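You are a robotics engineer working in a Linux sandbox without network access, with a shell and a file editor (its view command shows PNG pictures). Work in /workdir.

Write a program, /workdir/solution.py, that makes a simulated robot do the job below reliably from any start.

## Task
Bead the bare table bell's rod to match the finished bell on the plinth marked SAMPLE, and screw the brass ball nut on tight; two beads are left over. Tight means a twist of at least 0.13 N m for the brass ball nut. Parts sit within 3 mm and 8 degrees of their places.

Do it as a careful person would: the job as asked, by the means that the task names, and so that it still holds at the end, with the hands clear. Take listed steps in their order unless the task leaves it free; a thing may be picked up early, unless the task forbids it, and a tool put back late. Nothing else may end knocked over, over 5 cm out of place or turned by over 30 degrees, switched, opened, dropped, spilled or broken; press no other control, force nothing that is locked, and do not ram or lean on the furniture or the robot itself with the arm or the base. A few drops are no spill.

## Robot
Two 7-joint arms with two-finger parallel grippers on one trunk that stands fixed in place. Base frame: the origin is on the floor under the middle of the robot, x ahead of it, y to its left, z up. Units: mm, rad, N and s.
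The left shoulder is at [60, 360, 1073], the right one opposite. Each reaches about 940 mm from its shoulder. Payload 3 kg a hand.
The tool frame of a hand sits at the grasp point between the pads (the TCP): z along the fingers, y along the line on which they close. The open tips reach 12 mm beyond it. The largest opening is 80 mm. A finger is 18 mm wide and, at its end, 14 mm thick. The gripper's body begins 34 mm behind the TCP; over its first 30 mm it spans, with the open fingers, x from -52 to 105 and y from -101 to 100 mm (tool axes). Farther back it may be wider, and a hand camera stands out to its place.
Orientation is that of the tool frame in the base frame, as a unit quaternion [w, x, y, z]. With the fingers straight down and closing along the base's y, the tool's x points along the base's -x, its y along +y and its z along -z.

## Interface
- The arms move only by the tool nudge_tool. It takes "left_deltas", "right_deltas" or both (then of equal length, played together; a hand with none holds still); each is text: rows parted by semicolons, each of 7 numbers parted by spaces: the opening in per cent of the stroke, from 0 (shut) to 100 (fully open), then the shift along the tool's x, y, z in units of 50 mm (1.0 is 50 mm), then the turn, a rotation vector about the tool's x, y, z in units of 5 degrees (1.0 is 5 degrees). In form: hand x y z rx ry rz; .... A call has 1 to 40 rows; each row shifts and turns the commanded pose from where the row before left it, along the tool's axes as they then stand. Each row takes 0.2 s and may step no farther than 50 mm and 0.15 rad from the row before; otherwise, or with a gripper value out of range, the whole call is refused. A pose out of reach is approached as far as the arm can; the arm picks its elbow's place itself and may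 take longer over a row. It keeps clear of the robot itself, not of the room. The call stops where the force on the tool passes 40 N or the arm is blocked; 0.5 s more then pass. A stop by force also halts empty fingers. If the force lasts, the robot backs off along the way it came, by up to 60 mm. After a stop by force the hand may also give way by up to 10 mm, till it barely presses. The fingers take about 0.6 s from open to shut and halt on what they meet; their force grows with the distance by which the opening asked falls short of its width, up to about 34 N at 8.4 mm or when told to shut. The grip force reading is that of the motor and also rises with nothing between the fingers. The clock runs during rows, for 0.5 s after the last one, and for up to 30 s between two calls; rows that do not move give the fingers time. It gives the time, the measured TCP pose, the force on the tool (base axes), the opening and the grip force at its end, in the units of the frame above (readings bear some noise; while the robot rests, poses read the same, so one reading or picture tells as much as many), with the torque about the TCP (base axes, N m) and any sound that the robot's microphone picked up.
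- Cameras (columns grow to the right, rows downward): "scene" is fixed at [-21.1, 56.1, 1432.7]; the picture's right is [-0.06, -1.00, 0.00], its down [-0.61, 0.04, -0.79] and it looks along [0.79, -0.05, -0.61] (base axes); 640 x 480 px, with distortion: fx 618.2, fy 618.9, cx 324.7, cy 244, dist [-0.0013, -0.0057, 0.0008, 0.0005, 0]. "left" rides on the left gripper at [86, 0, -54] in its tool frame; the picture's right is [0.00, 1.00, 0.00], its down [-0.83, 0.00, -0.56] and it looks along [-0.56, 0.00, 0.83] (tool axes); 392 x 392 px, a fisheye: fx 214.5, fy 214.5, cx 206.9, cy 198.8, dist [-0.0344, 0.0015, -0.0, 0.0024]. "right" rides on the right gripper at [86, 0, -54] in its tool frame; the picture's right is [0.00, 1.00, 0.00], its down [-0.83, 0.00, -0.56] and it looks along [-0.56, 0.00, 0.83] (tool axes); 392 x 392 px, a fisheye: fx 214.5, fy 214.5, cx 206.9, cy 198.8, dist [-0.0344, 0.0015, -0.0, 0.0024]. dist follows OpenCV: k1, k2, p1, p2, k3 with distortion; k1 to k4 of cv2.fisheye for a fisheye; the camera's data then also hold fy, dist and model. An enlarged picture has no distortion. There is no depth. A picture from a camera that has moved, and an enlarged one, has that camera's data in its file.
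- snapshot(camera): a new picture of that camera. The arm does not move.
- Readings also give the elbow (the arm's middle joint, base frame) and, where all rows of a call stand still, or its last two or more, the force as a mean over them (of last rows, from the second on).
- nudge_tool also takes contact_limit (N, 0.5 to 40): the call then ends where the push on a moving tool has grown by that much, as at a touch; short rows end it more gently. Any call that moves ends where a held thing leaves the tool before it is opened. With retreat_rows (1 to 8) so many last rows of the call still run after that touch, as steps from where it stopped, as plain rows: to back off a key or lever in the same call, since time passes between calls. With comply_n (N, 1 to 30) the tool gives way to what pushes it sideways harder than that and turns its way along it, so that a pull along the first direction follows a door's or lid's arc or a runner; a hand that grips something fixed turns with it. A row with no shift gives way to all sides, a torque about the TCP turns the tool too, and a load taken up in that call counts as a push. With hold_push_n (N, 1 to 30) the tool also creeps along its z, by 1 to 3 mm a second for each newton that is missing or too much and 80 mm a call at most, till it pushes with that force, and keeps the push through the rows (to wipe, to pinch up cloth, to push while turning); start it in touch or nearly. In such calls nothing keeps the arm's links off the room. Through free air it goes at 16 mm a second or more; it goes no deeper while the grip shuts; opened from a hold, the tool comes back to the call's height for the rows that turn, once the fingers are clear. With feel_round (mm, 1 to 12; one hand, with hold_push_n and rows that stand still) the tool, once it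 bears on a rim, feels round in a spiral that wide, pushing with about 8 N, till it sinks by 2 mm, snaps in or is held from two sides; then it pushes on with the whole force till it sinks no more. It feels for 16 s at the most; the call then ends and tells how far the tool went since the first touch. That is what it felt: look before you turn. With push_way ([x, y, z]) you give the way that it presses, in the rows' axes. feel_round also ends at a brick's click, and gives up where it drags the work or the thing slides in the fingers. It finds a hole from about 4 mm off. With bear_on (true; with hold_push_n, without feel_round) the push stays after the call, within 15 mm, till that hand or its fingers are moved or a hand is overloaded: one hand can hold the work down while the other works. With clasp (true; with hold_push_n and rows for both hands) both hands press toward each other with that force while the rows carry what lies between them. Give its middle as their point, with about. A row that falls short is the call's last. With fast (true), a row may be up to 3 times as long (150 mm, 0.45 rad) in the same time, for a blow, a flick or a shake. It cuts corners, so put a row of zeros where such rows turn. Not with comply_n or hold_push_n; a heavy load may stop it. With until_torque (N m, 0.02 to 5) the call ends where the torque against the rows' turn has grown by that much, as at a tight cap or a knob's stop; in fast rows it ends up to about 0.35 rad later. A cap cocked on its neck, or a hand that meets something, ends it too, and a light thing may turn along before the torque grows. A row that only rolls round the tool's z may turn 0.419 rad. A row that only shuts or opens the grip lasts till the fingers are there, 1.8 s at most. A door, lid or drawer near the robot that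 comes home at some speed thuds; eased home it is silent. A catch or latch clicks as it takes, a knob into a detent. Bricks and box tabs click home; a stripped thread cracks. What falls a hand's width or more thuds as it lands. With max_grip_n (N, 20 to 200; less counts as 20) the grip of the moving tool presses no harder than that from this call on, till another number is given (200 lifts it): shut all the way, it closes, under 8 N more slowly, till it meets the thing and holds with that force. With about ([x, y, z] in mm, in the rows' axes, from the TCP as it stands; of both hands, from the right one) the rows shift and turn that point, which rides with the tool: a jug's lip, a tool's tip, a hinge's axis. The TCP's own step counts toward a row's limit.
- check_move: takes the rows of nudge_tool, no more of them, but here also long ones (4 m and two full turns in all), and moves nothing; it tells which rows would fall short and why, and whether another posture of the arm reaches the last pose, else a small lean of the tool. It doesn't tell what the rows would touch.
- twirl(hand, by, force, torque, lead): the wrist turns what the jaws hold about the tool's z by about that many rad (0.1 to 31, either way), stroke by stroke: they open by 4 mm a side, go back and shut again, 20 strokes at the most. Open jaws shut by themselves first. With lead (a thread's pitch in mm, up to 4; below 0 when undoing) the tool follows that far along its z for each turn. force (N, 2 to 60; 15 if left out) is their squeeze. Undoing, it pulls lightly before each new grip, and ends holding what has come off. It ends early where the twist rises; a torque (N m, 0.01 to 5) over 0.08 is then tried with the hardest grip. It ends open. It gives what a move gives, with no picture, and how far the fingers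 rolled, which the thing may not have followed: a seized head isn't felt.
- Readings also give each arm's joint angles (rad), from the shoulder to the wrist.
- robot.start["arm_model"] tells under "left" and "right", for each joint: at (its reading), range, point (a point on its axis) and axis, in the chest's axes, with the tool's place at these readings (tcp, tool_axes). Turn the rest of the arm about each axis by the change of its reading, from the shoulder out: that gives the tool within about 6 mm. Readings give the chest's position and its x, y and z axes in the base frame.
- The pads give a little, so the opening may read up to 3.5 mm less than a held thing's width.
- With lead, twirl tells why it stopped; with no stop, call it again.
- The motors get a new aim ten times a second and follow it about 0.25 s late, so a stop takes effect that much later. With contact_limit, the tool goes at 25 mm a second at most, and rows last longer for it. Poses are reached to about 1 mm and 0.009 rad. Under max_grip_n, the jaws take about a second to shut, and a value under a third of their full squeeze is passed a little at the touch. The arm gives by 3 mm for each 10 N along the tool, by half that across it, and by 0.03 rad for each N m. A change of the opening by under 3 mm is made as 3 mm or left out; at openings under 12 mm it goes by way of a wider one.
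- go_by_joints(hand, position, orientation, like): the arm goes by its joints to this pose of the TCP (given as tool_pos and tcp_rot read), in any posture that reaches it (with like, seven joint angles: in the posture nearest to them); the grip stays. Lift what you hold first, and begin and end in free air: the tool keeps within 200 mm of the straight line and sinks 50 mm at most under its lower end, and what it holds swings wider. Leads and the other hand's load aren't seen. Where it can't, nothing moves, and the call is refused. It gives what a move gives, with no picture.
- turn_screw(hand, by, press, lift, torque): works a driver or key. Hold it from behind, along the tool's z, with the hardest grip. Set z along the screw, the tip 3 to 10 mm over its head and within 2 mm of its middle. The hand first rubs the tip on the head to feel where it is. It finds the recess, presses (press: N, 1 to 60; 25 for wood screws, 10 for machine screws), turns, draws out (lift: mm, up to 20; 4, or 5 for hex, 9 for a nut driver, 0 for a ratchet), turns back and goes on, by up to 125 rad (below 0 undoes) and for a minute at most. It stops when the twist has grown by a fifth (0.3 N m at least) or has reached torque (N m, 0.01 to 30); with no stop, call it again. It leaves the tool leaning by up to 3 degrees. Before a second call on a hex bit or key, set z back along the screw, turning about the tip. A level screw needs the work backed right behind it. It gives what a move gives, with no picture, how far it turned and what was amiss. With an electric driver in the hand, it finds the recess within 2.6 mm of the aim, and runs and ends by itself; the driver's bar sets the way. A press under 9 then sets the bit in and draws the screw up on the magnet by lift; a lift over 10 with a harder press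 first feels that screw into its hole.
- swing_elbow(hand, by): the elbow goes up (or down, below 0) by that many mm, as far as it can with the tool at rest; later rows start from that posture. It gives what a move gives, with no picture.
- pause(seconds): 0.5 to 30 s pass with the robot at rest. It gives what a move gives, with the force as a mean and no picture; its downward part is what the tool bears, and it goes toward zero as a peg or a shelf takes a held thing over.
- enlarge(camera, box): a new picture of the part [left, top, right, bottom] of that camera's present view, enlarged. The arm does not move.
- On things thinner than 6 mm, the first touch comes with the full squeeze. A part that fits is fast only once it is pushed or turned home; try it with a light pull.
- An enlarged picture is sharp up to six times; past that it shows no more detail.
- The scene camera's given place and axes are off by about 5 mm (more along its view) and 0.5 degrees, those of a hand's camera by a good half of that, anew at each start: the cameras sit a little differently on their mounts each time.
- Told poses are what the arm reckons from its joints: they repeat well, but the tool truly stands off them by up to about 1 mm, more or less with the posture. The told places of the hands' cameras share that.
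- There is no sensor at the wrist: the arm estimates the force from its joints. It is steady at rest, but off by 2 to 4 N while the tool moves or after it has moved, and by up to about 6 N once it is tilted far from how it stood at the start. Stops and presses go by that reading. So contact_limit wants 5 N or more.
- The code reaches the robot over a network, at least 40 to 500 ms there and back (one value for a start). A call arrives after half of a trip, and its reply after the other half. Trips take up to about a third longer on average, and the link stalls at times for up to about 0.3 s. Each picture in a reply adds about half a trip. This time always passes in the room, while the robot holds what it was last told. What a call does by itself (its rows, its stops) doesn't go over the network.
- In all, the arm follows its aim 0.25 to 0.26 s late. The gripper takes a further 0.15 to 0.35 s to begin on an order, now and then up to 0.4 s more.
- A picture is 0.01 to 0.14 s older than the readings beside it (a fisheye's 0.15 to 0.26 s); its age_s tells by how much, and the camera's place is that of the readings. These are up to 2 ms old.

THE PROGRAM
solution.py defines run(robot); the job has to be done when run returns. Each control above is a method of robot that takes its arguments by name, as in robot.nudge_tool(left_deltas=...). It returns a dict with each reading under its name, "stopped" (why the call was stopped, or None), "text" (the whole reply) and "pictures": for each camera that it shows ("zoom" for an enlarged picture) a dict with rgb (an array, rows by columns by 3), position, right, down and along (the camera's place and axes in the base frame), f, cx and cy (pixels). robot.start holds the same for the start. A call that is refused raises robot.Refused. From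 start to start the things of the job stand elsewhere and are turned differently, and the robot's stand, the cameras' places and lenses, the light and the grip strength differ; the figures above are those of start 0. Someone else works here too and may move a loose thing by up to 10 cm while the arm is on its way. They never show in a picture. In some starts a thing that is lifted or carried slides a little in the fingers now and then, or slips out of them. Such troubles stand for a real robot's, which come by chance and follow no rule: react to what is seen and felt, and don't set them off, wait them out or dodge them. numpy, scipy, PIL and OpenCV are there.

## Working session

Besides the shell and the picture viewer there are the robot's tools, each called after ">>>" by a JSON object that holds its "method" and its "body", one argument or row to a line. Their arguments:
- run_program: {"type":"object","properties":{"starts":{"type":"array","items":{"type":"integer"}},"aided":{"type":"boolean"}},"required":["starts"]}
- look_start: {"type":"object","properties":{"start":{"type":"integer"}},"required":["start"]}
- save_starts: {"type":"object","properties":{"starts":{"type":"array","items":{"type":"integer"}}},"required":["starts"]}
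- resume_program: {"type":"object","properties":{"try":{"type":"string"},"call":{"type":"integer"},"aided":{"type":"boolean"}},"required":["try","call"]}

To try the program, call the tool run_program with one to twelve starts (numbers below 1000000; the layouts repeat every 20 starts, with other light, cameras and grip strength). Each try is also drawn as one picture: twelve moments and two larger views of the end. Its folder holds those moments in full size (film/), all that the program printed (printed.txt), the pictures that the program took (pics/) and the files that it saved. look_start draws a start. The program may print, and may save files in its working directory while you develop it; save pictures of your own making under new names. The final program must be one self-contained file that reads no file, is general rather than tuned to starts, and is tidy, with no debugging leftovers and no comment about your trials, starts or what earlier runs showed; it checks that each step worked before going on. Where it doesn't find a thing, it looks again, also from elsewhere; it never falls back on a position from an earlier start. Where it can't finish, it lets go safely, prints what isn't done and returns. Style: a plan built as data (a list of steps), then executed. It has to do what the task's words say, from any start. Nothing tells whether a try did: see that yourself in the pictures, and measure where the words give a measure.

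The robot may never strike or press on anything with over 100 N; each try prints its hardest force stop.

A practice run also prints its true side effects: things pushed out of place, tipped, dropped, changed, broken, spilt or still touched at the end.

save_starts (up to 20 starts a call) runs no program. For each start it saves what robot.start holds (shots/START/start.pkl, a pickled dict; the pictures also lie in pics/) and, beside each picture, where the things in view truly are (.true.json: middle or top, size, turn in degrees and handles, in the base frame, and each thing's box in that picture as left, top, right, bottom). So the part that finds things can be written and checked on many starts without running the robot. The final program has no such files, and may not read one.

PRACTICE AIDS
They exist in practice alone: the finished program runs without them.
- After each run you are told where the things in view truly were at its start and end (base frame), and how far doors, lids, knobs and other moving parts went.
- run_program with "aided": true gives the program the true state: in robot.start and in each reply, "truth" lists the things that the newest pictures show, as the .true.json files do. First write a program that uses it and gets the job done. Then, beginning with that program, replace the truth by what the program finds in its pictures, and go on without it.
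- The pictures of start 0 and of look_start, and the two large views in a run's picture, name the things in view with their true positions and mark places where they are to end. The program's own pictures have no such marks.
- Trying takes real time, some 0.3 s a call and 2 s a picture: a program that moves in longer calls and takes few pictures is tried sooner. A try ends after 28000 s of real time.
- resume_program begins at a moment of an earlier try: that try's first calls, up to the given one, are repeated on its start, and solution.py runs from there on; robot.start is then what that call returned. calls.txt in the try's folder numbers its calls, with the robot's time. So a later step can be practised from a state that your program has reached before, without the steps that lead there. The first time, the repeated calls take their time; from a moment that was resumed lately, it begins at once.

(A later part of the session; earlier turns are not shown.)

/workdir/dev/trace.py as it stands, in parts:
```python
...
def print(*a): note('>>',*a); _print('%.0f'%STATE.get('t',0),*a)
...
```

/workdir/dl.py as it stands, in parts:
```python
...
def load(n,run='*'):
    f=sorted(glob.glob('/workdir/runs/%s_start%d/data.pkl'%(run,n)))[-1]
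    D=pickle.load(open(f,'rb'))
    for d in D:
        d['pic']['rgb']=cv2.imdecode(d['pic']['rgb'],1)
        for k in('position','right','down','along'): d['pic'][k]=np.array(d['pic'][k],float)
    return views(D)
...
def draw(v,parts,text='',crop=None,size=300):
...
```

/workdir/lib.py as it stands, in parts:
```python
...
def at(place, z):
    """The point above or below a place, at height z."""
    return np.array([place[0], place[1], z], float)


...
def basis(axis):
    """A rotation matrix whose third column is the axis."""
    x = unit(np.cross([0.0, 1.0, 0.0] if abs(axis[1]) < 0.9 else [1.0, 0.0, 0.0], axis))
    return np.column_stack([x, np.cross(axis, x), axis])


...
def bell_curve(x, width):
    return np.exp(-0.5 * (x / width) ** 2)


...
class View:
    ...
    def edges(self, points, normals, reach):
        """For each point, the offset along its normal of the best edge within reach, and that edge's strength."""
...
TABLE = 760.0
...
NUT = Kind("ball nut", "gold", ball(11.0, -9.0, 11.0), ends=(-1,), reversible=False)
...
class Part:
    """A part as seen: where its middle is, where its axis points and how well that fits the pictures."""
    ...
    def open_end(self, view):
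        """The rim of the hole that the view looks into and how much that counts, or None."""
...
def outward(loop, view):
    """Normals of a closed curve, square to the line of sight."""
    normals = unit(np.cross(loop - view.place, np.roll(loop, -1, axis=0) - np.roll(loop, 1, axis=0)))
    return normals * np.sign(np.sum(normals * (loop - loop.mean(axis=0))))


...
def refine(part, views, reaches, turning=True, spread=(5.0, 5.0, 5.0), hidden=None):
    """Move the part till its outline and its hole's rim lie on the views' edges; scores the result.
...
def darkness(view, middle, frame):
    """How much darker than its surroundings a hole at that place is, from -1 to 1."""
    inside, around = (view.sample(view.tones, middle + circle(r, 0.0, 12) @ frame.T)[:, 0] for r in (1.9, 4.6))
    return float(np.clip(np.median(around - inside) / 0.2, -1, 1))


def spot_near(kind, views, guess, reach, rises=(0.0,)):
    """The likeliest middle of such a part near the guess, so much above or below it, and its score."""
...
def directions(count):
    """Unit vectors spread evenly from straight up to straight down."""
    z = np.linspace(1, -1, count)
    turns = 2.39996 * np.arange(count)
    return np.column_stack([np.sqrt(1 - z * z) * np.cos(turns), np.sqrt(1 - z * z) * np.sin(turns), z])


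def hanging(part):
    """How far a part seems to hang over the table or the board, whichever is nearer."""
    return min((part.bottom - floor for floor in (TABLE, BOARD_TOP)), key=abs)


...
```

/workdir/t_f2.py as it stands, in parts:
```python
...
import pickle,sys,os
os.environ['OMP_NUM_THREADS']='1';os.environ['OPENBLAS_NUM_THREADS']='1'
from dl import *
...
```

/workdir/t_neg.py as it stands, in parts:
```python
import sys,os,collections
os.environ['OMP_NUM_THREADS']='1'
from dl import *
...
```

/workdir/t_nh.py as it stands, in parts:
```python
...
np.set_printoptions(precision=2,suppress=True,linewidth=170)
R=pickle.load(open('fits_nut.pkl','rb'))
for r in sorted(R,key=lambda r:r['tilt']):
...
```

```bash
cd /workdir && cat src/a_core.py src/b_view.py src/e_poses.py
```

```text
"""Bead the bare table bell like the sample and screw its ball nut on tight.

Units are mm, degrees, N and N m; places are in the robot's base frame.
"""
from collections import namedtuple
from dataclasses import dataclass, field, replace
from functools import cache, cached_property
from itertools import accumulate, dropwhile, groupby, pairwise, permutations, product

import cv2
import numpy as np
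from scipy.optimize import least_squares
from scipy.spatial.transform import Rotation

# ---------------------------------------------------------------- geometry

UP = np.array([0.0, 0.0, 1.0])
Pose = namedtuple("Pose", "pos yaw tilt", defaults=(0.0,))


class Trouble(Exception):
    """A step could not be done."""


def unit(v):
    return v / np.maximum(np.linalg.norm(v, axis=-1, keepdims=True), 1e-9)


def at(place, z):
    """The point above or below a place, at height z."""
    return np.array([place[0], place[1], z], float)


def at_height(pose, z):
    """The pose above or below this one, at height z."""
    return pose._replace(pos=at(pose.pos, z))


def apart(a, b):
    """Horizontal distance between two places."""
    return float(np.hypot(a[0] - b[0], a[1] - b[1]))


def heading(yaw):
    return np.array([np.cos(np.radians(yaw)), np.sin(np.radians(yaw)), 0.0])


def bearing(v):
    return float(np.degrees(np.arctan2(v[1], v[0])))


def wrap(angle):
    return (angle + 180.0) % 360.0 - 180.0


def between(a, b):
    """Angle between two unit vectors."""
    return float(np.degrees(np.arccos(np.clip(a @ b, -1, 1))))


def basis(axis):
    """A rotation matrix whose third column is the axis."""
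    x = unit(np.cross([0.0, 1.0, 0.0] if abs(axis[1]) < 0.9 else [1.0, 0.0, 0.0], axis))
    return np.column_stack([x, np.cross(axis, x), axis])


def attitude(yaw, tilt=0.0):
    """Tool orientation: fingers down, the camera looking toward yaw; a tilt above 0 lifts the camera."""
    ahead, cos, sin = heading(yaw), np.cos(np.radians(tilt)), np.sin(np.radians(tilt))
    return np.column_stack([sin * UP - cos * ahead, heading(yaw + 90.0), -sin * ahead - cos * UP])


def grid(centre, reach, pitch):
    steps = np.arange(-reach, reach + pitch / 2, pitch)
    return centre + np.stack(np.meshgrid(steps, steps, [0.0], indexing="ij"), axis=-1).reshape(-1, 3)


def lattice(xs, ys, zs, pitch):
    axes = [np.linspace(low, high, int(np.ceil(abs(high - low) / pitch)) + 1) for low, high in (xs, ys, zs)]
    return np.stack(np.meshgrid(*axes), axis=-1).reshape(-1, 3)


def ramp(x, zero, one):
    """0 at zero, 1 at one, linear in between."""
    return np.clip((x - zero) / (one - zero), 0.0, 1.0)


def bell_curve(x, width):
    return np.exp(-0.5 * (x / width) ** 2)


# ---------------------------------------------------------------- hands

STROKE = 80.0
FINGER_TIP = 12.0
LOOKOUT = 975.0  # at this height a hand passes over everything on the table
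SHOULDER = np.array([60.0, -360.0, 1073.0])  # this and what follows is of the right arm; the left is its mirror image
PARKING = np.array([380.0, -520.0, 1080.0])
PARKED_JOINTS = [-0.46, -0.6, 0.0, 2.6, 0.0, 1.1, -0.46]
ARM_LENGTH = 700.0  # from the shoulder to the wrist
EASY_REACH = 760.0  # from the shoulder to where the fingers can point straight down
WRIST_BACK, WRIST_RADIUS = 210.0, 57.0  # the wrist's housing, as balls that lie so far behind the TCP,
WRIST_BALLS = [[88, 0, 0], [88, -35, 0], [88, 45, 0], [88, 85, 0], [45, -15, 0], [0, 0, 0]]  # toward shoulder and trunk
WRIST_MIDDLE = 45.0  # yaw, from the arm's bearing, halfway between the wrist's stops
WRIST_PLAY = 152.0
CAMERA_PLACE = np.array([86.0, 0.0, -54.0])
CAMERA_AXES = Rotation.from_euler("YZ", [-34.26, 90.0], degrees=True).as_matrix()


class Link:
    """The robot and its latest readings."""

    def __init__(self, robot):
        self.robot = robot
        self.reply = robot.start

    def call(self, control, **arguments):
        self.reply = getattr(self.robot, control)(**arguments)
        return self.reply


class Hand:
    """One arm with its gripper and camera."""

    def __init__(self, link, side):
        self.link, self.side = link, side
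        self.mirror = 1.0 if side == "right" else -1.0
        self.shoulder = SHOULDER * [1.0, self.mirror, 1.0]
        self.parked = Pose(PARKING * [1.0, self.mirror, 1.0], 0.0)
        self.opening = STROKE
        self.bias = np.zeros(3)  # from the arm's readings to the finer pose that comes with a picture
        self.yaw = 0.0
        self.moved = False
        self.lens = link.robot.start["pictures"][side]
        self.mount = np.zeros(6)  # the camera's true shift (mm) and turn (rad) from its told place
        self.aimed = False
        self.casts = []
        self.held = None  # the part in the fingers, in the tool's frame
        self.taken = None  # the pose in which it was taken
        self.blocked = []  # poses that the fingers did not get down to

    def read(self, name):
        return np.array(self.link.reply[f"{self.side}_{name}"], float)

    @property
    def pos(self):
        return self.read("tool_pos") + self.bias

    @property
    def rot(self):
        return Rotation.from_quat(np.roll(self.read("tcp_rot"), -1)).as_matrix()

    @property
    def width(self):
        return float(self.read("width"))

    @property
    def pose(self):
        rot = self.rot
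        yaw = self.yaw + wrap(bearing(rot[:, 1]) - 90.0 - self.yaw)
        return Pose(self.pos, yaw, float(np.degrees(np.arctan2(rot[2, 0], -rot[2, 2]))))

    def span(self, place):
        return apart(place, self.shoulder)

    def strain(self, pose):
        """From 0 to 1 as the yaw nears the wrist's stops, where the elbow begins to swing aside."""
        return ramp(abs(pose.yaw - self.middle_yaw(pose.pos)), 105.0, 150.0)

    def wrist(self, pose):
        """Where the middles of the wrist's balls may be in that pose; the first one is the joint."""
        along = attitude(pose.yaw, pose.tilt)[:, 2]
        back = pose.pos - WRIST_BACK * along
        side = unit(np.cross(along, self.shoulder - back))
        swings = np.outer([0.0, -1.0, 1.0], UP) * (15.0 + 25.0 * self.strain(pose))
        balls = np.concatenate(WRIST_BALLS @ Rotation.from_rotvec(swings, degrees=True).as_matrix())
        return back + balls @ [np.cross(side, along), self.mirror * side, along]

    def stretch(self, pose):
        """The longest that the arm gets on its way down to the pose."""
        return max(np.linalg.norm(self.wrist(end)[0] - self.shoulder) for end in (pose, at_height(pose, LOOKOUT)))

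    def middle_yaw(self, place):
        return bearing(place - self.shoulder) + self.mirror * WRIST_MIDDLE

    def wrist_yaw(self, place, yaw):
        """The yaw as the wrist can take it at that place, or None."""
        middle = self.middle_yaw(place)
        return middle + wrap(yaw - middle) if abs(wrap(yaw - middle)) <= WRIST_PLAY else None

    def rows(self, poses, step, turn):
        """Rows that lead from the measured pose through the poses."""
        rows, start, pos, rot = [], self.pose, self.pos, self.rot
        for goal in poses:
            way = np.subtract(goal.pos, start.pos)
            angle = np.hypot(goal.yaw - start.yaw, goal.tilt - start.tilt)
            count = int(max(1, np.ceil(np.linalg.norm(way) / step), np.ceil(angle / turn)))
            for share in np.arange(1, count + 1) / count:
                new_pos = start.pos + share * way
                new_rot = attitude(start.yaw + share * (goal.yaw - start.yaw),
                                   start.tilt + share * (goal.tilt - start.tilt))
                twist = Rotation.from_matrix(rot.T @ new_rot).as_rotvec(degrees=True)
                rows.append([*(rot.T @ (new_pos - pos)), *twist])
                pos, rot = new_pos, new_rot
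            start = goal
        return rows

    def deltas(self, rows):
        """Rows of shifts (mm) and turns (degrees) as the robot takes them."""
        grip = 100.0 * self.opening / STROKE
        scaled = np.array(rows, float) / [50, 50, 50, 5, 5, 5]
        return {f"{self.side}_deltas": "; ".join(" ".join(f"{v:.5f}" for v in (grip, *row)) for row in scaled)}

    def nudge(self, rows, turn=0.0, **options):
        """Play rows that change the yaw by turn; returns why they were stopped, or None."""
        for first in range(0, len(rows), 40):
            if stopped := self.link.call("nudge_tool", **self.deltas(rows[first:first + 40]), **options)["stopped"]:
                break
        self.moved = True
        self.yaw += turn / 2
        self.yaw = self.pose.yaw
        return stopped

    def reaches(self, *poses):
        rows = self.rows(poses, 100.0, 25.0)
        return len(rows) <= 40 and "fall short" not in self.link.robot.check_move(**self.deltas(rows))["text"]

    def reaches_down(self, pose):
        return self.reaches(at_height(pose, LOOKOUT), pose)

    def move(self, *poses, touch=None, step=40.0):
        """Go through the poses, with touch only until the push grows by that much; returns a stop's reason."""
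        options = {"contact_limit": touch} if touch else {}
        return self.nudge(self.rows(poses, step, 7.0), poses[-1].yaw - self.yaw, **options)

    def go(self, *poses, **options):
        """Move, where a stop means trouble."""
        if stopped := self.move(*poses, **options):
            raise Trouble(f"the {self.side} hand was stopped: {stopped}")

    def rise(self):
        pose = self.pose
        if pose.pos[2] < LOOKOUT - 5.0:
            self.go(at_height(pose, LOOKOUT), step=25.0)

    def travel(self, pose):
        """Go up, over everything, and to a pose that is as high."""
        self.rise()
        aside = np.cross(heading(bearing(self.pos - self.shoulder)), self.read("elbow") - self.shoulder)[2]
        if (self.held is None and abs(aside) > 80.0) or not self.reaches(pose):
            self.straighten()
            if not self.reaches(pose):
                raise Trouble(f"the {self.side} hand cannot reach {pose.pos.round()}")
        self.go(pose)

    def straighten(self):
        """Go by the joints to the parking place: an elbow that has swung aside comes back on top."""
        parked = self.parked
        inward = self.pos + 60.0 * unit(parked.pos - self.pos)
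        self.go(self.pose._replace(pos=at(inward, max(self.pos[2], LOOKOUT + 65.0))))
        stopped = self.link.call("go_by_joints", hand=self.side, position=parked.pos.tolist(),
                                 orientation=[0.0, 0.0, 1.0, 0.0], like=PARKED_JOINTS)["stopped"]
        self.moved, self.yaw = True, parked.yaw
        if stopped:
            raise Trouble(f"the {self.side} hand was stopped: {stopped}")

    def settle(self, pose, within=0.3):
        """Creep to a pose close by, to a fraction of a millimetre."""
        for _ in range(5):
            if apart(self.pos, pose.pos) <= within and abs(self.pos[2] - pose.pos[2]) <= 0.7:
                break
            self.go(pose, step=3.0)

    def grip(self, opening):
        self.opening = float(np.clip(opening, 0.0, STROKE))
        self.nudge([[0.0] * 6])

    def picture(self, point, radius):
        """An enlarged picture of what lies within radius of the point."""
        rot, lens = self.rot, self.lens
        x, y, z = (rot @ CAMERA_AXES).T @ (point - self.pos - rot @ CAMERA_PLACE)
        off = np.arctan2(np.hypot(x, y), z)
        off *= 1.0 + sum(k * off ** (2 * i + 2) for i, k in enumerate(lens["dist"]))
        middle = np.array([lens["cx"], lens["cy"]]) + lens["f"] * off * unit(np.array([x, y]))
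        size = len(lens["rgb"])
        half = int(np.clip(lens["f"] * np.arctan2(radius, np.linalg.norm([x, y, z])), size / 12 + 1, size / 4))
        u, v = np.clip(middle, half, size - half).astype(int).tolist()
        return self.enlarge([u - half, v - half, u + half, v + half])

    def enlarge(self, box):
        if self.moved:
            self.link.call("pause", seconds=0.8)
            self.moved = False
        view = View(self.link.robot.enlarge(camera=self.side, box=box)["pictures"]["zoom"], self)
        self.bias = view.tool_pos - self.read("tool_pos")
        return view


# ---------------------------------------------------------------- pictures

WOOD_HUE = 34.0
WOOD_BRIGHTNESS = [0.0, 0.40, 0.60, 0.75, 0.85, 0.93, 1.0]
WOOD_SATURATION = [0.55, 0.53, 0.47, 0.41, 0.32, 0.20, 0.10]
HUES = {"red": (-14, 15, 0.45), "teal": (138, 198, 0.3), "blue": (204, 250, 0.25), "purple": (262, 325, 0.25)}


def wood_gains(rgb):
    """The channel gains that give the picture's wood its usual colour, as a list that is empty without wood."""
    image = rgb[::4, ::4].astype(np.float32) / 255.0
    hue, saturation, _ = np.moveaxis(cv2.cvtColor(image, cv2.COLOR_RGB2HSV), -1, 0)
    level = image.mean(axis=-1)
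    wood = (hue > 20) & (hue < 48) & (saturation > 0.32) & (saturation < 0.7) & (level > 0.25) & (level < 0.7)
    if wood.mean() < 0.15:
        return []
    usual = 1.0 - np.outer(np.interp(level[wood], WOOD_BRIGHTNESS, WOOD_SATURATION), [0.0, 1.0 - WOOD_HUE / 60, 1.0])
    gains = np.percentile(usual * image[wood][:, :1] / image[wood], 60, axis=0)
    return [gains / gains.min()]


class View:
    """An enlarged picture from a hand's camera."""

    def __init__(self, picture, hand):
        self.rgb = picture["rgb"]
        self.f, self.middle = picture["f"], np.array([picture["cx"], picture["cy"]], float)
        self.told_place = np.array(picture["position"], float)
        self.told_axes = np.column_stack([picture[k] for k in ("right", "down", "along")]).astype(float)
        self.tool_rot = self.told_axes @ CAMERA_AXES.T
        self.tool_pos = self.told_place - self.tool_rot @ CAMERA_PLACE
        self.remount(hand.mount)
        hand.casts += wood_gains(self.rgb)
        self.gains = np.median(hand.casts, axis=0) if hand.casts else np.ones(3)

    def remount(self, mount):
        self.place = self.told_place + self.told_axes @ mount[:3]
        self.axes = self.told_axes @ Rotation.from_rotvec(mount[3:]).as_matrix()

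    def pixels(self, points):
        local = (points - self.place) @ self.axes
        return local[..., :2] / np.maximum(local[..., 2:], 1e-3) * self.f + self.middle

    def shows(self, points, margin=0.0):
        uv = self.pixels(points)
        return ((uv >= margin) & (uv <= len(self.rgb) - 1 - margin)).all(axis=-1)

    def sample(self, image, points):
        """The image's values where the points appear."""
        uv = np.clip(self.pixels(points), -9, 2 * len(self.rgb)).astype(np.float32).reshape(-1, 2)
        table = np.concatenate([uv, np.zeros((256 - len(uv) % 256, 2), np.float32)]).reshape(-1, 256, 2)
        values = cv2.remap(image, table, None, cv2.INTER_LINEAR, borderMode=cv2.BORDER_REPLICATE)
        return values.reshape(-1, *image.shape[2:])[:len(uv)].reshape(points.shape[:-1] + image.shape[2:])

    def across(self, points):
        """Two unit vectors square to the line of sight at each point."""
        sight = unit(points - self.place)
        side = unit(np.cross(self.axes[:, 1], sight))
        return side, np.cross(sight, side)

    @cached_property
    def smooth(self):
        return cv2.GaussianBlur(np.minimum(self.rgb * self.gains / 255.0, 1.0).astype(np.float32), (0, 0), 0.9)

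    @cached_property
    def tones(self):
        """Log brightness and two tints: things differ in these more than shadows do."""
        r, g, b = np.moveaxis(self.smooth, -1, 0)
        level = (r + g + b) / 3 + 0.08
        return np.dstack([0.6 * np.log(level), 1.2 * (r - g) / level, 1.2 * (g - b) / level])

    @cached_property
    def colours(self):
        """For each colour's name, how far each pixel has it, from 0 to 1."""
        hue, saturation, _ = np.moveaxis(cv2.cvtColor(self.smooth, cv2.COLOR_RGB2HSV), -1, 0)
        hue = (hue + 30.0) % 360.0 - 30.0
        level = self.smooth.mean(axis=-1)

        def hues(low, high):
            return ramp(hue, low - 4, low + 2) * ramp(hue, high + 4, high - 2)

        rich = saturation / np.interp(level, WOOD_BRIGHTNESS, WOOD_SATURATION)
        lit = ramp(level, 0.04, 0.08)
        maps = {name: hues(low, high) * ramp(saturation, least - 0.1, least + 0.05) * lit
                for name, (low, high, least) in HUES.items()}
        maps["gold"] = hues(28, 60) * ramp(rich, 1.22, 1.42) * lit
        tinted = hues(80, 330) * ramp(saturation, 0.1, 0.2)
        maps["white"] = ramp(rich, 0.78, 0.58) * ramp(level, 0.16, 0.28) * (1 - tinted)
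        maps["felt"] = hues(76, 132) * ramp(saturation, 0.1, 0.18) * ramp(saturation, 0.6, 0.5)
        cream = np.interp(level, [0.7, 0.85, 0.94, 0.97], [0.55, 0.68, 0.7, 0.57])
        maps["wood"] = hues(24, 66) * ramp(rich, cream, cream + 0.2) * ramp(rich, 1.42, 1.22)
        return {name: image.astype(np.float32) for name, image in maps.items()}

    def ring(self, colour, points, radius, count=12):
        """The mean of a colour on a ring round each point."""
        side, down = self.across(points)
        turns = np.linspace(0, 2 * np.pi, count, endpoint=False)[:, None]
        ring = points[:, None] + radius * (np.cos(turns) * side[:, None] + np.sin(turns) * down[:, None])
        return self.sample(self.colours[colour], ring).mean(axis=1)

    def spot(self, kind, points):
        """How much each point looks like the middle of such a part: its colour inside and not around."""
        inner, outer, around = (self.ring(kind.colour, points, share * kind.radius, count)
                                for share, count in ((0.5, 8), (0.75, 12), (1.25, 16)))
        return (inner + outer) / 2 - around

    def edges(self, points, normals, reach):
        """For each point, the offset along its normal of the best edge within reach, and that edge's strength."""
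        pixel = np.linalg.norm(points[0] - self.place) / self.f
        pitch = max(0.7 * pixel, reach / 16)
        offsets = np.arange(-int(reach / pitch) - 3, int(reach / pitch) + 4) * pitch
        tones = self.sample(self.tones, points[:, None] + offsets[:, None] * normals[:, None])
        steps = np.linalg.norm(tones[:, 4:] + tones[:, 3:-1] - tones[:, 1:-3] - tones[:, :-4], axis=-1) / 2
        offsets, rows = offsets[2:-2], np.arange(len(points))
        peaks = (steps[:, 1:-1] >= steps[:, :-2]) & (steps[:, 1:-1] >= steps[:, 2:])
        best = 1 + np.argmax(peaks * np.sqrt(steps[:, 1:-1]) * bell_curve(offsets[1:-1], 0.8 * reach), axis=1)
        before, top, after = (steps[rows, best + k] for k in (-1, 0, 1))
        shift = np.clip(0.5 * (after - before) / np.maximum(2 * top - before - after, 1e-6), -1, 1)
        strength = ramp(top, 0.015, 0.12) * peaks[rows, best - 1] * self.shows(points, 2)
        return offsets[best] + shift * pitch, strength


# ---------------------------------------------------------------- choosing poses

TILTS = (-20, 45)
SIGHT_LINE = np.outer(np.arange(12.0, 45.0, 4.0), unit(CAMERA_PLACE))
Grasp = namedtuple("Grasp", "merit hand pose opening entry")  # the fingers come down to entry and close at pose


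def yaws(hand, place, pitch):
    return hand.middle_yaw(place) + np.arange(-150.0, 151.0, pitch)


def comfort(gap):
    """What a gap round the fingers is worth."""
    return np.interp(gap, [-3.0, 0.0, 1.0, 3.0, 6.0], [-40.0, -14.0, 2.0, 8.0, 10.0])


def approaches(hand, part):
    """Yaws and tilts to take a part in, with their costs. Fingers that close square to its axis can stand it up."""
    lean = between(part.axis, UP)
    extra = 0.0 if lean < UPRIGHT else 12.0 + 0.15 * lean
    ways = [(yaw, 0.0, extra) for yaw in yaws(hand, part.centre, 7.5)]
    ways += [(yaw, tilt, extra + 12.0 + 0.1 * abs(tilt))
             for yaw, tilt in product(yaws(hand, part.centre, 15.0), (-20, -15, 15, 30))]
    for side, tilt in product((1, -1), range(TILTS[0], TILTS[1] + 1, 5)) if lean >= UPRIGHT else ():
        if (yaw := hand.wrist_yaw(part.centre, bearing(side * part.axis))) is not None:
            upright = tilt - side * lean
            ways.append((yaw, tilt, 0.3 * abs(upright - np.clip(upright, *TILTS)) + 0.02 * np.hypot(tilt, upright)))
    detour = 0.0 if hand.side == "right" else 8.0 if lean < UPRIGHT else 1.0
    return [(yaw, tilt, cost + detour + 2.0 * hand.strain(Pose(part.centre, yaw))) for yaw, tilt, cost in ways]


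def wedged(grasp, part, ground):
    """For a gap a little too narrow for a finger: the grasp begun wide open, where the gap is wider; or None."""
    rot = attitude(grasp.pose.yaw, grasp.pose.tilt)
    width = part.breadth(rot[:, 1])
    tight = ground.room(grasp.pose, fingers(width, grasp.opening))
    if grasp.pose.tilt or tight > 0.0 or ground.room(grasp.pose, fingers(width, STROKE) * [0.5, 1.0, 1.0]) <= 0.0:
        return None
    entries = [grasp.pose._replace(pos=grasp.pose.pos + rot @ [x, y, 0.0])
               for y, x in product((0.0, -18.0, 18.0), (0.0, -2.0, 2.0, -4.0, 4.0))]
    gains = [comfort(ground.room(entry, fingers(STROKE, STROKE))) - 10.0 - comfort(tight) / 2 for entry in entries]
    return Grasp(grasp.merit + max(gains), grasp.hand, grasp.pose, STROKE, entries[np.argmax(gains)])


def grasps(hand, part, ground):
    """The best grasp for each approach to the part that has room."""
    def grasp(yaw, tilt, cost, depth, aside, gap):
        rot = attitude(yaw, tilt)
        pos = part.centre - rot @ [aside, 0.0, depth]
        lift = max(part.bottom + 1.5 - pos[2] - (fingers(0.0, 0.0) @ rot[2]).min(), 0.0) / -rot[2, 2]
        pose, depth, width = Pose(pos - lift * rot[:, 2], yaw, tilt), depth + lift, part.breadth(rot[:, 1])
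        cost += 0.3 * depth + 6.0 * max(depth - 8.5, 0.0) + 0.24 * aside ** 2 + 0.002 * abs(yaw - hand.yaw)
        cost += sum(12.0 * bell_curve(np.linalg.norm([*(pose.pos - other.pos), wrap(2 * (yaw - other.yaw)) / 15,
                                                     (tilt - other.tilt) / 5]), 2.0) for other in hand.blocked)
        cost += 8.0 * (ground.room(Pose(part.centre, yaw, tilt), SIGHT_LINE) <= 0.0)
        merit = comfort(ground.room(pose, fingers(width, width + 2 * gap))) + 0.3 * gap - cost
        return Grasp(merit, hand, pose, width + 2 * gap, pose)

    choices = list(product((3.0, 4.5, 6.0, 7.5, 8.5), (0.0, -2.5, 2.5, -5.0, 5.0), (5.0, 3.0)))
    found = [max((grasp(*way, *choice) for choice in choices), key=lambda option: option.merit)
             for way in approaches(hand, part) if ground.allows(hand, Pose(part.centre + 8.5 * UP, *way[:2]))]
    found += filter(None, [wedged(option, part, ground) for option in found])
    return [option._replace(merit=option.merit + min(ground.room(option.pose), 30.0) / 8)
            for option in found if ground.allows(hand, option.pose) and ground.allows(hand, option.entry)]


def settings(hand, ground, board):
    """Poses that stand the held part on a free spot of the board, best first."""
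    held = hand.held
    upright = np.degrees(np.arctan2(held.axis[0], -held.axis[2]))
    tilt = float(np.clip(upright, *TILTS))
    if held.kind is NUT and 28.0 < abs(upright - tilt) < 80.0:  # it would roll off, where on its side it rests
        tilt = float(np.clip(upright - 80.0 * np.sign(upright), *TILTS))
    lowest = max(held.kind.depth(attitude(0.0, tilt) @ held.axis) - (attitude(0.0, tilt) @ held.centre)[2] + 0.5,
                 1.5 - (fingers(0.0, 0.0) @ attitude(0.0, tilt)[2]).min())
    found = []
    for spot in grid(at(board.mean(axis=0), BOARD_TOP), 90.0, 10.0):
        free = min(ground.gap(spot[None] + 2.0 * UP), cv2.pointPolygonTest(board, spot[:2].tolist(), True) + 10.0, 45.0)
        if free > 25.0 and apart(spot, SHOULDER) < EASY_REACH - 10.0:
            for yaw in yaws(hand, spot, 30.0)[1:-1]:
                pose = Pose(at(spot - attitude(yaw, tilt) @ held.centre, BOARD_TOP + lowest), yaw, tilt)
                room = min(ground.room(pose) / 2, ground.room(pose, fingers(hand.width, hand.width + 12.0)), 15.0)
                if room > 3.0 and ground.allows(hand, pose):
                    found.append((free + room - 0.02 * abs(yaw - hand.yaw) - 0.02 * hand.span(spot), pose))
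    return [pose for _, pose in sorted(found, key=lambda pair: -pair[0])]


def free_arc(ground, place, turns):
    """The longest run of these yaws through which a hand can turn at that place."""
    free = [ground.room(Pose(place, yaw)) > 3.0 for yaw in turns]
    runs = [[yaw for yaw, _ in run] for clear, run in groupby(zip(turns, free), key=lambda pair: pair[1]) if clear]
    if not runs or len(arc := max(runs, key=len)) < 4:
        raise Trouble("there is no room to turn the nut")
    return arc[0], arc[-1]


def side_grips(ground, foot):
    """Ways for the left hand to hold the bell from the side, best first: the poses from on high to the grip."""
    found = []
    for way in np.arange(-150.0, 31.0, 5.0):
        grip, before = (Pose(foot + 51.0 * UP - back * heading(way), way + 180.0, 77.0) for back in (4.0, 25.0))
        room = min(12.0, *(ground.room(*case) for case in product((grip, before), (BODY, fingers(STROKE, STROKE)))))
        for yaw in (grip.yaw, grip.yaw - 360.0):
            poses = [pose._replace(yaw=yaw) for pose in (at_height(before, LOOKOUT + 40.0), before, grip)]
            found.append((room - 0.03 * abs(way + 90.0), poses))
    return [poses for _, poses in sorted(found, key=lambda pair: -pair[0])]


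def first_in_reach(options, reached, what):
    """The first of the options that a hand reaches."""
    for option in filter(reached, options[:80]):
        return option
    raise Trouble(f"there is no way to {what}")
```

```bash
cd /workdir && head -60 runs/038_start63/log.txt | cut -c1-200; cat > t_nv.py <<'EOF'
from dl import *
from lib import *
np.set_printoptions(precision=2,suppress=True,linewidth=170)
S=pickle.load(open('looks_nut.pkl','rb'))
D=load(63,'038')
sets=[[D[i]['v'] for i in (23,25,27)]]+[s['views'] for s in S if s['run'] in('037_63#141','034_75#440','032_69#147')]
gs=[np.array([t['centre'] for t in D[23]['truth'] if 'nut' in t['name']][0],float)]+[np.array(s['t']['centre'],float) for s in S if s['run'] in('037_63#141','034_75#440','032_69#147')]
rows=[]
for vs,g in zip(sets,gs):
    c,sc=spot_near(NUT,vs,at(g,TABLE+9),18.0,range(0,25,3))
    axes=directions(80)
    P=[refine(refine(Part(NUT,c,a),vs,(2.0,1.2)),vs,(1.5,1.0,.8,.8)) for a in axes]
    p=max(P,key=lambda p:p.score); print(g,p.centre,p.axis,p.edge,p.hole,hanging(p))
    rows.append(np.hstack([draw(v,[p],crop=20,size=330) for v in vs]))
cv2.imwrite('v/m.png',np.vstack(rows))
EOF
python3 t_nv.py
```

```text
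1010.3 #0 joints right [0.176, 0.162, 0.278, 1.95, -0.054, 1.044, -1.841] -> [-0.456, -0.602, -0.005, 2.625, -0.005, 1.121, -0.459] [380.2, -519.7, 1079.7]
1010.3 #0 == place the left camera
1010.3 #2 camera_shift <place_camera None 
1016.1 #2 joints left [0.171, -0.864, -0.656, 2.655, -0.503, 1.272, -0.133] -> [-0.464, -0.606, 0.0, 2.627, 0.002, 1.119, -0.463] [380.1, 519.6, 1079.9]
1018.2 #2 >> place the left camera: the left camera does not show the pads
1020.0 #4 camera_shift <place_camera [ 1.37 -1.58 -5.57  0.   -0.   -0.01] 
1023.4 #4 == place the right camera
1025.2 #6 camera_shift <place_camera [ 1.43 -0.02 -2.93 -0.    0.    0.  ] 
1029.0 #6 == look over the table
1038.8 #8 joints right [-0.105, -0.73, 0.48, 2.728, 0.353, 1.11, 0.096] -> [-0.459, -0.604, -0.007, 2.625, 0.002, 1.122, -0.471] [379.6, -520.4, 1079.9]
1053.2 #10 joints right [-0.171, 0.208, 1.204, 2.03, -0.222, 1.047, 1.141] -> [-0.464, -0.607, 0.002, 2.627, 0.002, 1.121, -0.466] [379.9, -519.2, 1080.0]
1066.8 #14 find_bells <read_overview [[620.19 -58.75 760.  ], [ 562.33 -178.78  786.  ]] 
1066.8 #14 sight_parts <read_overview [blue[530.  72. 776.]0.88, purple[592. 175. 782.]0.79, gold[732.  85. 771.]0.61, blue[ 805. -102.  776.]0.46, white[ 790. -115.  776.]0.43, red[855.  60. 771.]0.4
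1094.4 #16 joints right [-0.433, 0.396, 1.236, 1.941, -0.422, 1.096, -0.552] -> [-0.461, -0.606, -0.003, 2.628, -0.002, 1.117, -0.461] [379.9, -520.2, 1079.5]
1103.3 #17 camera_mount <aim_camera [ 1.55 -0.06 -2.92 -0.03 -0.02  0.11] 
1103.3 #17 find_bells <read_overview [[620.2  -59.01 760.  ], [ 562.51 -179.08  786.  ]] 
1103.3 #17 sight_parts <read_overview [blue[530.  72. 776.]0.88, purple[592. 175. 782.]0.79, gold[730.  85. 771.]0.60, blue[ 805. -105.  776.]0.45, white[ 785. -112.  782.]0.44, red[855.  60. 771.]0.4
1103.3 #17 == read the sample
1131.2 #20 read_beads <read_bell [[brass collar, red bead, white disc, teal bead, white disc, yellow bead], 0.74] 
1131.2 #20 >> The sample has, from the bottom: brass collar, red bead, white disc, teal bead, white disc, yellow bead
1131.2 #20 == start the nut
1156.7 #23 camera_mount <aim_camera [ 1.14 -1.43 -5.64  0.1  -0.04 -0.41] 
1163.1 #23 joints left [-1.189, 0.501, 1.773, 2.218, -0.555, 1.105, -2.367] -> [-0.463, -0.604, -0.002, 2.625, 0.002, 1.122, -0.463] [379.8, 519.6, 1079.6]
1186.9 #29 bell_peaks <watch_bell [[[618.65 -60.65 760.  ], 0.96]] 
1186.9 #29 fit <look_at brass collar c[731.6   84.18 767.95] a[-0.37  0.02 -0.93] lean22 e0.57 h-0.13 
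1186.9 #29 fit <look_at yellow bead c[730.38  84.18 770.72] a[ 0.34 -0.75  0.56] lean56 e0.40 h-0.04 
1186.9 #29 fit <look_at ball nut c[732.08  84.26 769.68] a[-0.15  0.73 -0.67] lean48 e0.75 h0.07 
1186.9 #29 first_in_reach <pick [-47.80, left, P([732.08  84.26 774.  ] y-90 t0), 80.00, P([750.1   80.32 774.  ] y-90 t0)] (2.6s)
1206.3 #30 refine <pick ball nut c[731.22  84.02 770.84] a[-0.15  0.73 -0.67] lean48 e0.52 h0.00 
1219.0 #31 refine <pick ball nut c[731.1   83.52 770.2 ] a[-0.15  0.73 -0.67] lean48 e0.54 h0.00 
1219.0 #31 refine <pick ball nut c[732.08  84.26 770.8 ] a[-0.15  0.73 -0.67] lean48 e0.19 h0.00 
1221.8 #31 shut left 20.5 40.7 [732.58  84.83 773.72]
1223.6 #32 in_fingers <pick ball nut c[-0.25  0.14  2.93] a[ 0.72 -0.15  0.67] lean48 e0.42 h0.00 
1247.1 #35 bell_peaks <watch_bell [] 
1247.1 #35 first_in_reach <stand_up P([608.15 113.36 784.35] y21 t45) (2.1s)
1294.5 #41 bell_peaks <watch_bell [[[619.11 -58.49 759.99], 0.98]] 
1294.5 #41 fit <look_at ball nut c[609.85 110.83 778.04] a[-0.75  0.52  0.4 ] lean66 e0.79 h0.00 
1294.5 #41 first_in_reach <pick [11.09, right, P([608.39 111.84 783.85] y-35 t-20), 31.90, P([608.39 111.84 783.85] y-35 t-20)] (3.5s)
1305.9 #41 joints right [-0.134, 0.67, 1.058, 1.557, -0.606, 1.276, -2.405] -> [-0.464, -0.606, -0.002, 2.627, 0.0, 1.119, -0.466] [379.4, -520.3, 1079.6]
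1321.2 #42 refine <pick ball nut c[609.15 110.79 778.59] a[-0.75  0.52  0.4 ] lean66 e0.79 h0.00 
1332.3 #43 refine <pick ball nut c[609.08 110.66 778.44] a[-0.75  0.52  0.4 ] lean66 e0.73 h0.00 
1332.3 #43 refine <pick ball nut c[610.04 110.68 778.29] a[-0.75  0.52  0.4 ] lean66 e0.49 h0.00 
1334.7 #43 shut right 20.5 40.6 [608.53 111.92 783.44]
1336.5 #44 in_fingers <pick ball nut c[0.04 0.54 5.48] a[ 0.73  0.   -0.69] lean47 e0.73 h0.00 
1357.9 #47 bell_peaks <watch_bell [[[619.19 -58.46 759.99], 0.96]] 
1357.9 #47 first_in_reach <stand_up P([546.18 130.78 784.35] y150 t45) (1.6s)
1383.2 #47 joints right [-0.065, 0.618, 1.218, 1.84, -1.379, 1.485, -1.049] -> [-0.478, -0.602, 0.01, 2.623, 0.01, 1.124, -0.469] [379.6, -520.8, 1079.7]
1407.8 #53 bell_peaks <watch_bell [[[618.8  -60.   759.99], 0.98]] 
1407.8 #53 fit <look_at ball nut c[532.53 131.8  778.39] a[ 0.17 -0.31 -0.94] lean21 e0.86 h0.13 
1407.8 #53 first_in_reach <pick [-17.67, right, P([533.4  130.25 783.85] y119 t-20), 31.90, P([533.4  130.25 783.85] y119 t-20)] (2.6s)
1428.0 #54 refine <pick ball nut c[532.06 131.55 778.  ] a[ 0.17 -0.31 -0.94] lean21 e0.93 h0.00 
1439.4 #55 refine <pick ball nut c[532.06 131.57 778.  ] a[ 0.17 -0.31 -0.94] lean21 e0.95 h0.00 
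1439.4 #55 refine <pick ball nut c[532.33 132.14 777.89] a[ 0.17 -0.31 -0.94] lean21 e0.45 h0.00 
1441.6 #55 shut right 20.9 41.0 [532.99 130.43 783.47]
1443.4 #56 in_fingers <pick ball nut c[ 0.25 -0.06  5.95] a[0.65 0.   0.76] lean40 e0.95 h0.00 
1466.7 #59 bell_peaks <watch_bell [[[619.21 -58.61 760.  ], 0.96]] 
1466.7 #59 first_in_reach <stand_up P([545.89 130.35 784.35] y150 t45) (1.7s)
1511.2 #65 bell_peaks <watch_bell [[[619.04 -59.5  760.01], 0.97]] 
1511.2 #65 fit <look_at ball nut c[566.88 116.03 778.54] a[-0.28  0.12 -0.95] lean18 e0.84 h0.24 
1511.2 #65 first_in_reach <pick [-18.60, right, P([565.24 116.74 783.85] y-23 t-20), 31.90, P([565.24 116.74 783.85] y-23 t-20)] (2.3s)
[732.  85. 770.] [732.08  84.26 769.69] [-0.14  0.74 -0.66] 0.7503786262992291 0.08351457820195798 -1.313574913815728
[556. 125. 778.] [557.25 125.3  778.96] [-0.62  0.26 -0.74] 0.7785403002251562 0.1958841592035528 0.01863877985704221
[423.   6. 778.] [424.81   7.6  778.62] [ 0.38 -0.79 -0.48] 0.8534557002163844 0.14280391796125108 -0.38247605944354746
[732.  85. 770.] [732.07  84.18 768.83] [-0.15  0.75 -0.65] 0.7549003725047978 0.08563807140341359 -2.163226691432442
```

View /workdir/v/m.png

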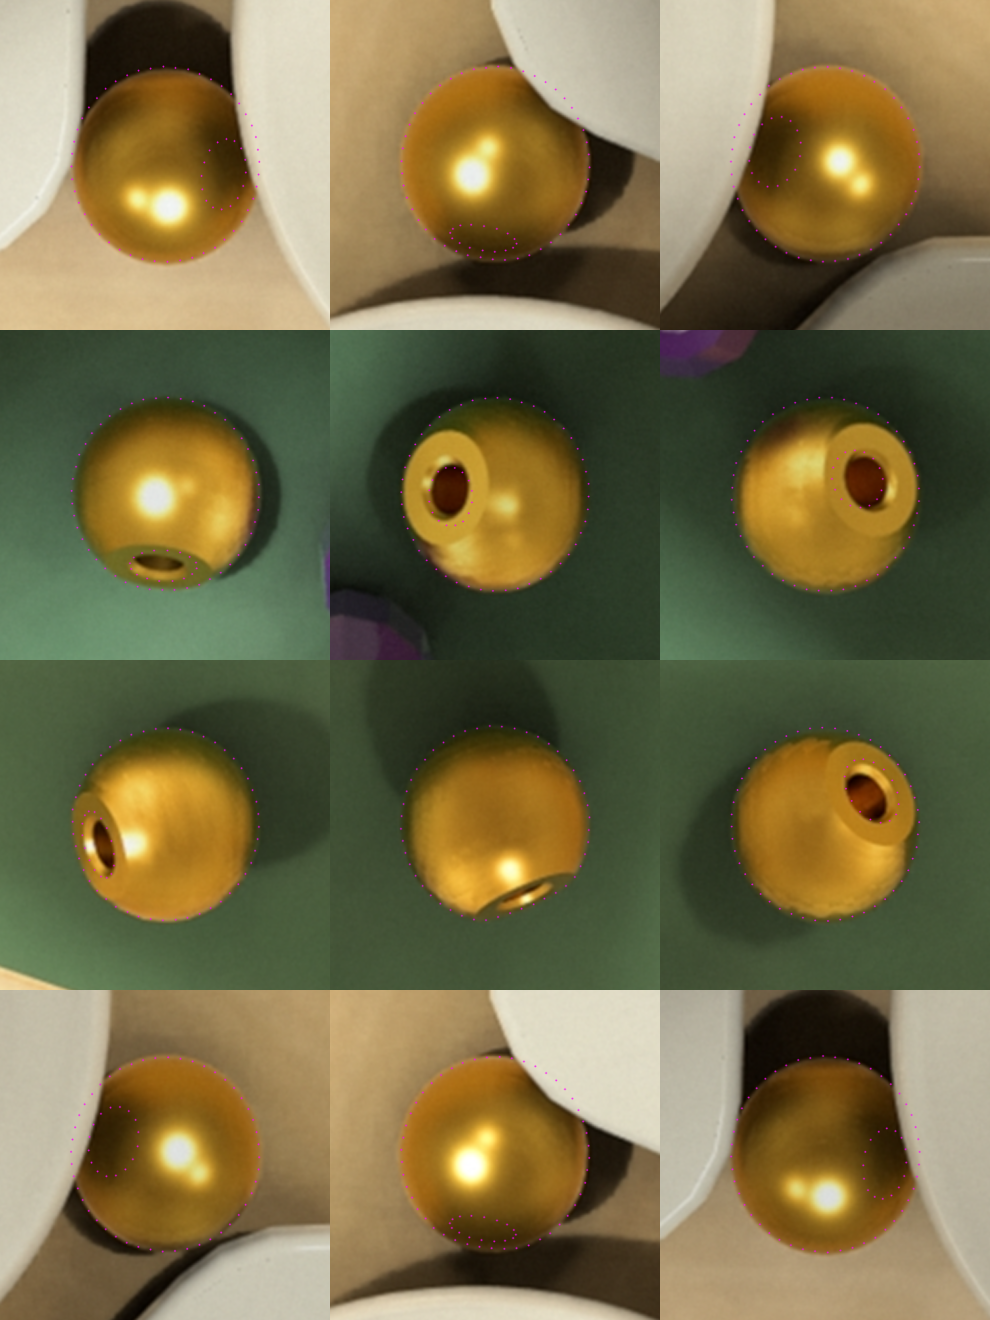

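```bash
cd /workdir && cat > t_nv2.py <<'EOF'
import os
os.environ['OMP_NUM_THREADS']='1';os.environ['OPENBLAS_NUM_THREADS']='1'
from dl import *
from lib import *
np.set_printoptions(precision=2,suppress=True,linewidth=170)
S=pickle.load(open('looks_nut.pkl','rb')); R=pickle.load(open('fits_nut.pkl','rb'))
for s,r in sorted(zip(S,R),key=lambda x:x[1]['tilt']):
    P=[Part(NUT,*x) for x in r['res']['ball nut']]
    b=max(P[1:],key=lambda p:p.hole)
    if b.hole>0.02:
        out=[]
        for v in s['views']:
            e=b.open_end(v)
            if e:
                loop,w=e; off,st=v.edges(loop,outward(loop,v),0.8)
                out.append('w%.2f d%.2f e%.2f'%(w,darkness(v,loop.mean(0),basis(b.axis)),np.mean(st*bell_curve(off,.25))))
        print('%-14s tilt%4d h%.2f'%(r['run'],r['tilt'],b.hole),' | '.join(out))
EOF
python3 t_nv2.py
```

```text
028_23#36l     tilt   0 h0.09 w1.00 d1.00 e0.25 | w0.54 d0.16 e0.07 | w1.00 d0.88 e0.27
028_23#56l     tilt   0 h0.08 w1.00 d0.88 e0.24 | w0.57 d0.15 e0.13 | w1.00 d1.00 e0.22
028_23#76l     tilt   0 h0.09 w1.00 d0.91 e0.26 | w0.54 d0.15 e0.09 | w1.00 d1.00 e0.20
028_23#102l    tilt   0 h0.09 w1.00 d0.87 e0.33 | w0.56 d0.11 e0.14 | w0.99 d1.00 e0.23
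028_23#122l    tilt   0 h0.11 w0.97 d1.00 e0.23 | w0.41 d0.36 e0.13 | w0.93 d1.00 e0.32
028_23#142l    tilt   0 h0.10 w1.00 d0.94 e0.25 | w0.56 d0.52 e0.23 | w1.00 d0.89 e0.18
028_23#162l    tilt   0 h0.09 w1.00 d1.00 e0.21 | w0.44 d0.22 e0.09 | w0.95 d0.96 e0.28
028_23#182l    tilt   0 h0.06 w1.00 d0.83 e0.22 | w0.53 d0.11 e0.08 | w0.98 d0.91 e0.21
031_43#168l    tilt   0 h0.08 w1.00 d0.78 e0.29 | w0.56 d0.08 e0.06 | w1.00 d1.00 e0.28
031_43#175l    tilt   0 h0.03 w0.99 d0.80 e0.11 | w0.47 d0.16 e0.09 | w1.00 d0.75 e0.11
037_63#141l    tilt   0 h0.08 w1.00 d0.76 e0.34 | w0.57 d0.14 e0.13 | w1.00 d0.98 e0.26
037_63#148l    tilt   0 h0.09 w0.96 d1.00 e0.26 | w0.48 d0.16 e0.08 | w1.00 d0.88 e0.33
037_63#155l    tilt   0 h0.08 w0.98 d0.94 e0.15 | w0.50 d0.16 e0.11 | w1.00 d0.96 e0.27
037_63#162l    tilt   0 h0.08 w0.99 d0.92 e0.17 | w0.40 d0.13 e0.09 | w0.99 d0.91 e0.28
037_72#24r     tilt   0 h0.02 w1.00 d0.55 e0.16 | w0.74 d0.76 e0.14
032_69#103r    tilt  94 h0.05 w1.00 d0.88 e0.22
034_76#575r    tilt 108 h0.06 w0.90 d1.00 e0.33
034_75#440r    tilt 120 h0.14 w0.65 d1.00 e0.68 | w1.00 d1.00 e0.36
032_69#147r    tilt 134 h0.20 w0.73 d0.93 e0.53 | w1.00 d1.00 e0.40 | w1.00 d1.00 e0.26
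034_70#314r    tilt 134 h0.25 w1.00 d1.00 e0.49 | w0.63 d0.96 e0.65 | w0.91 d1.00 e0.46
034_76#634r    tilt 134 h0.20 w1.00 d0.75 e0.29 | w0.98 d1.00 e0.47 | w0.96 d1.00 e0.51
032_64#98r     tilt 147 h0.27 w1.00 d1.00 e0.47 | w1.00 d1.00 e0.39 | w1.00 d1.00 e0.35
032_69#91r     tilt 147 h0.26 w1.00 d1.00 e0.30 | w0.95 d1.00 e0.32 | w1.00 d0.97 e0.54
032_69#159r    tilt 147 h0.20 w1.00 d1.00 e0.29 | w1.00 d1.00 e0.41 | w1.00 d1.00 e0.28
033_41#73r     tilt 147 h0.25 w1.00 d1.00 e0.42 | w1.00 d1.00 e0.47 | w1.00 d1.00 e0.36
033_41#114r    tilt 147 h0.26 w1.00 d1.00 e0.50 | w1.00 d1.00 e0.37 | w1.00 d1.00 e0.33
033_41#179r    tilt 147 h0.23 w1.00 d0.88 e0.73 | w1.00 d1.00 e0.40 | w0.97 d1.00 e0.36
033_41#241r    tilt 147 h0.19 w1.00 d1.00 e0.23 | w1.00 d1.00 e0.30 | w1.00 d1.00 e0.38
034_70#299r    tilt 147 h0.22 w1.00 d1.00 e0.65 | w0.92 d1.00 e0.30 | w1.00 d1.00 e0.26
034_76#619r    tilt 147 h0.26 w1.00 d0.89 e0.44 | w1.00 d1.00 e0.57 | w0.97 d1.00 e0.32
032_67#71r     tilt 160 h0.11 w1.00 d1.00 e0.38 | w1.00 d1.00 e0.46 | w1.00 d-0.35 e0.40
034_75#308r    tilt 160 h0.24 w1.00 d0.81 e0.72 | w1.00 d1.00 e0.36 | w1.00 d1.00 e0.35
034_75#323r    tilt 160 h0.17 w1.00 d-0.06 e0.76 | w1.00 d0.91 e0.59 | w1.00 d1.00 e0.30
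034_75#365r    tilt 160 h0.15 w1.00 d-0.07 e0.77 | w1.00 d0.73 e0.56 | w1.00 d1.00 e0.34
034_75#395r    tilt 160 h0.15 w1.00 d-0.37 e0.53 | w1.00 d1.00 e0.68 | w1.00 d1.00 e0.34
034_75#425r    tilt 160 h0.25 w1.00 d1.00 e0.31 | w1.00 d1.00 e0.46 | w1.00 d1.00 e0.41
034_77#278r    tilt 160 h0.26 w1.00 d1.00 e0.57 | w1.00 d1.00 e0.52 | w1.00 d1.00 e0.33
034_77#309r    tilt 160 h0.25 w1.00 d1.00 e0.35 | w1.00 d1.00 e0.46 | w1.00 d0.99 e0.48
034_77#334r    tilt 160 h0.27 w1.00 d1.00 e0.37 | w1.00 d1.00 e0.61 | w1.00 d1.00 e0.54
032_64#74r     tilt 173 h0.25 w1.00 d1.00 e0.54 | w1.00 d1.00 e0.47 | w1.00 d1.00 e0.42
032_64#86r     tilt 173 h0.23 w1.00 d0.82 e0.48 | w1.00 d1.00 e0.77 | w1.00 d0.87 e0.32
032_64#62r     tilt 180 h0.22 w1.00 d0.75 e0.42 | w1.00 d0.66 e0.64 | w1.00 d0.87 e0.64
034_75#293r    tilt 180 h0.22 w1.00 d0.07 e0.58 | w1.00 d1.00 e0.47 | w1.00 d1.00 e0.85
```

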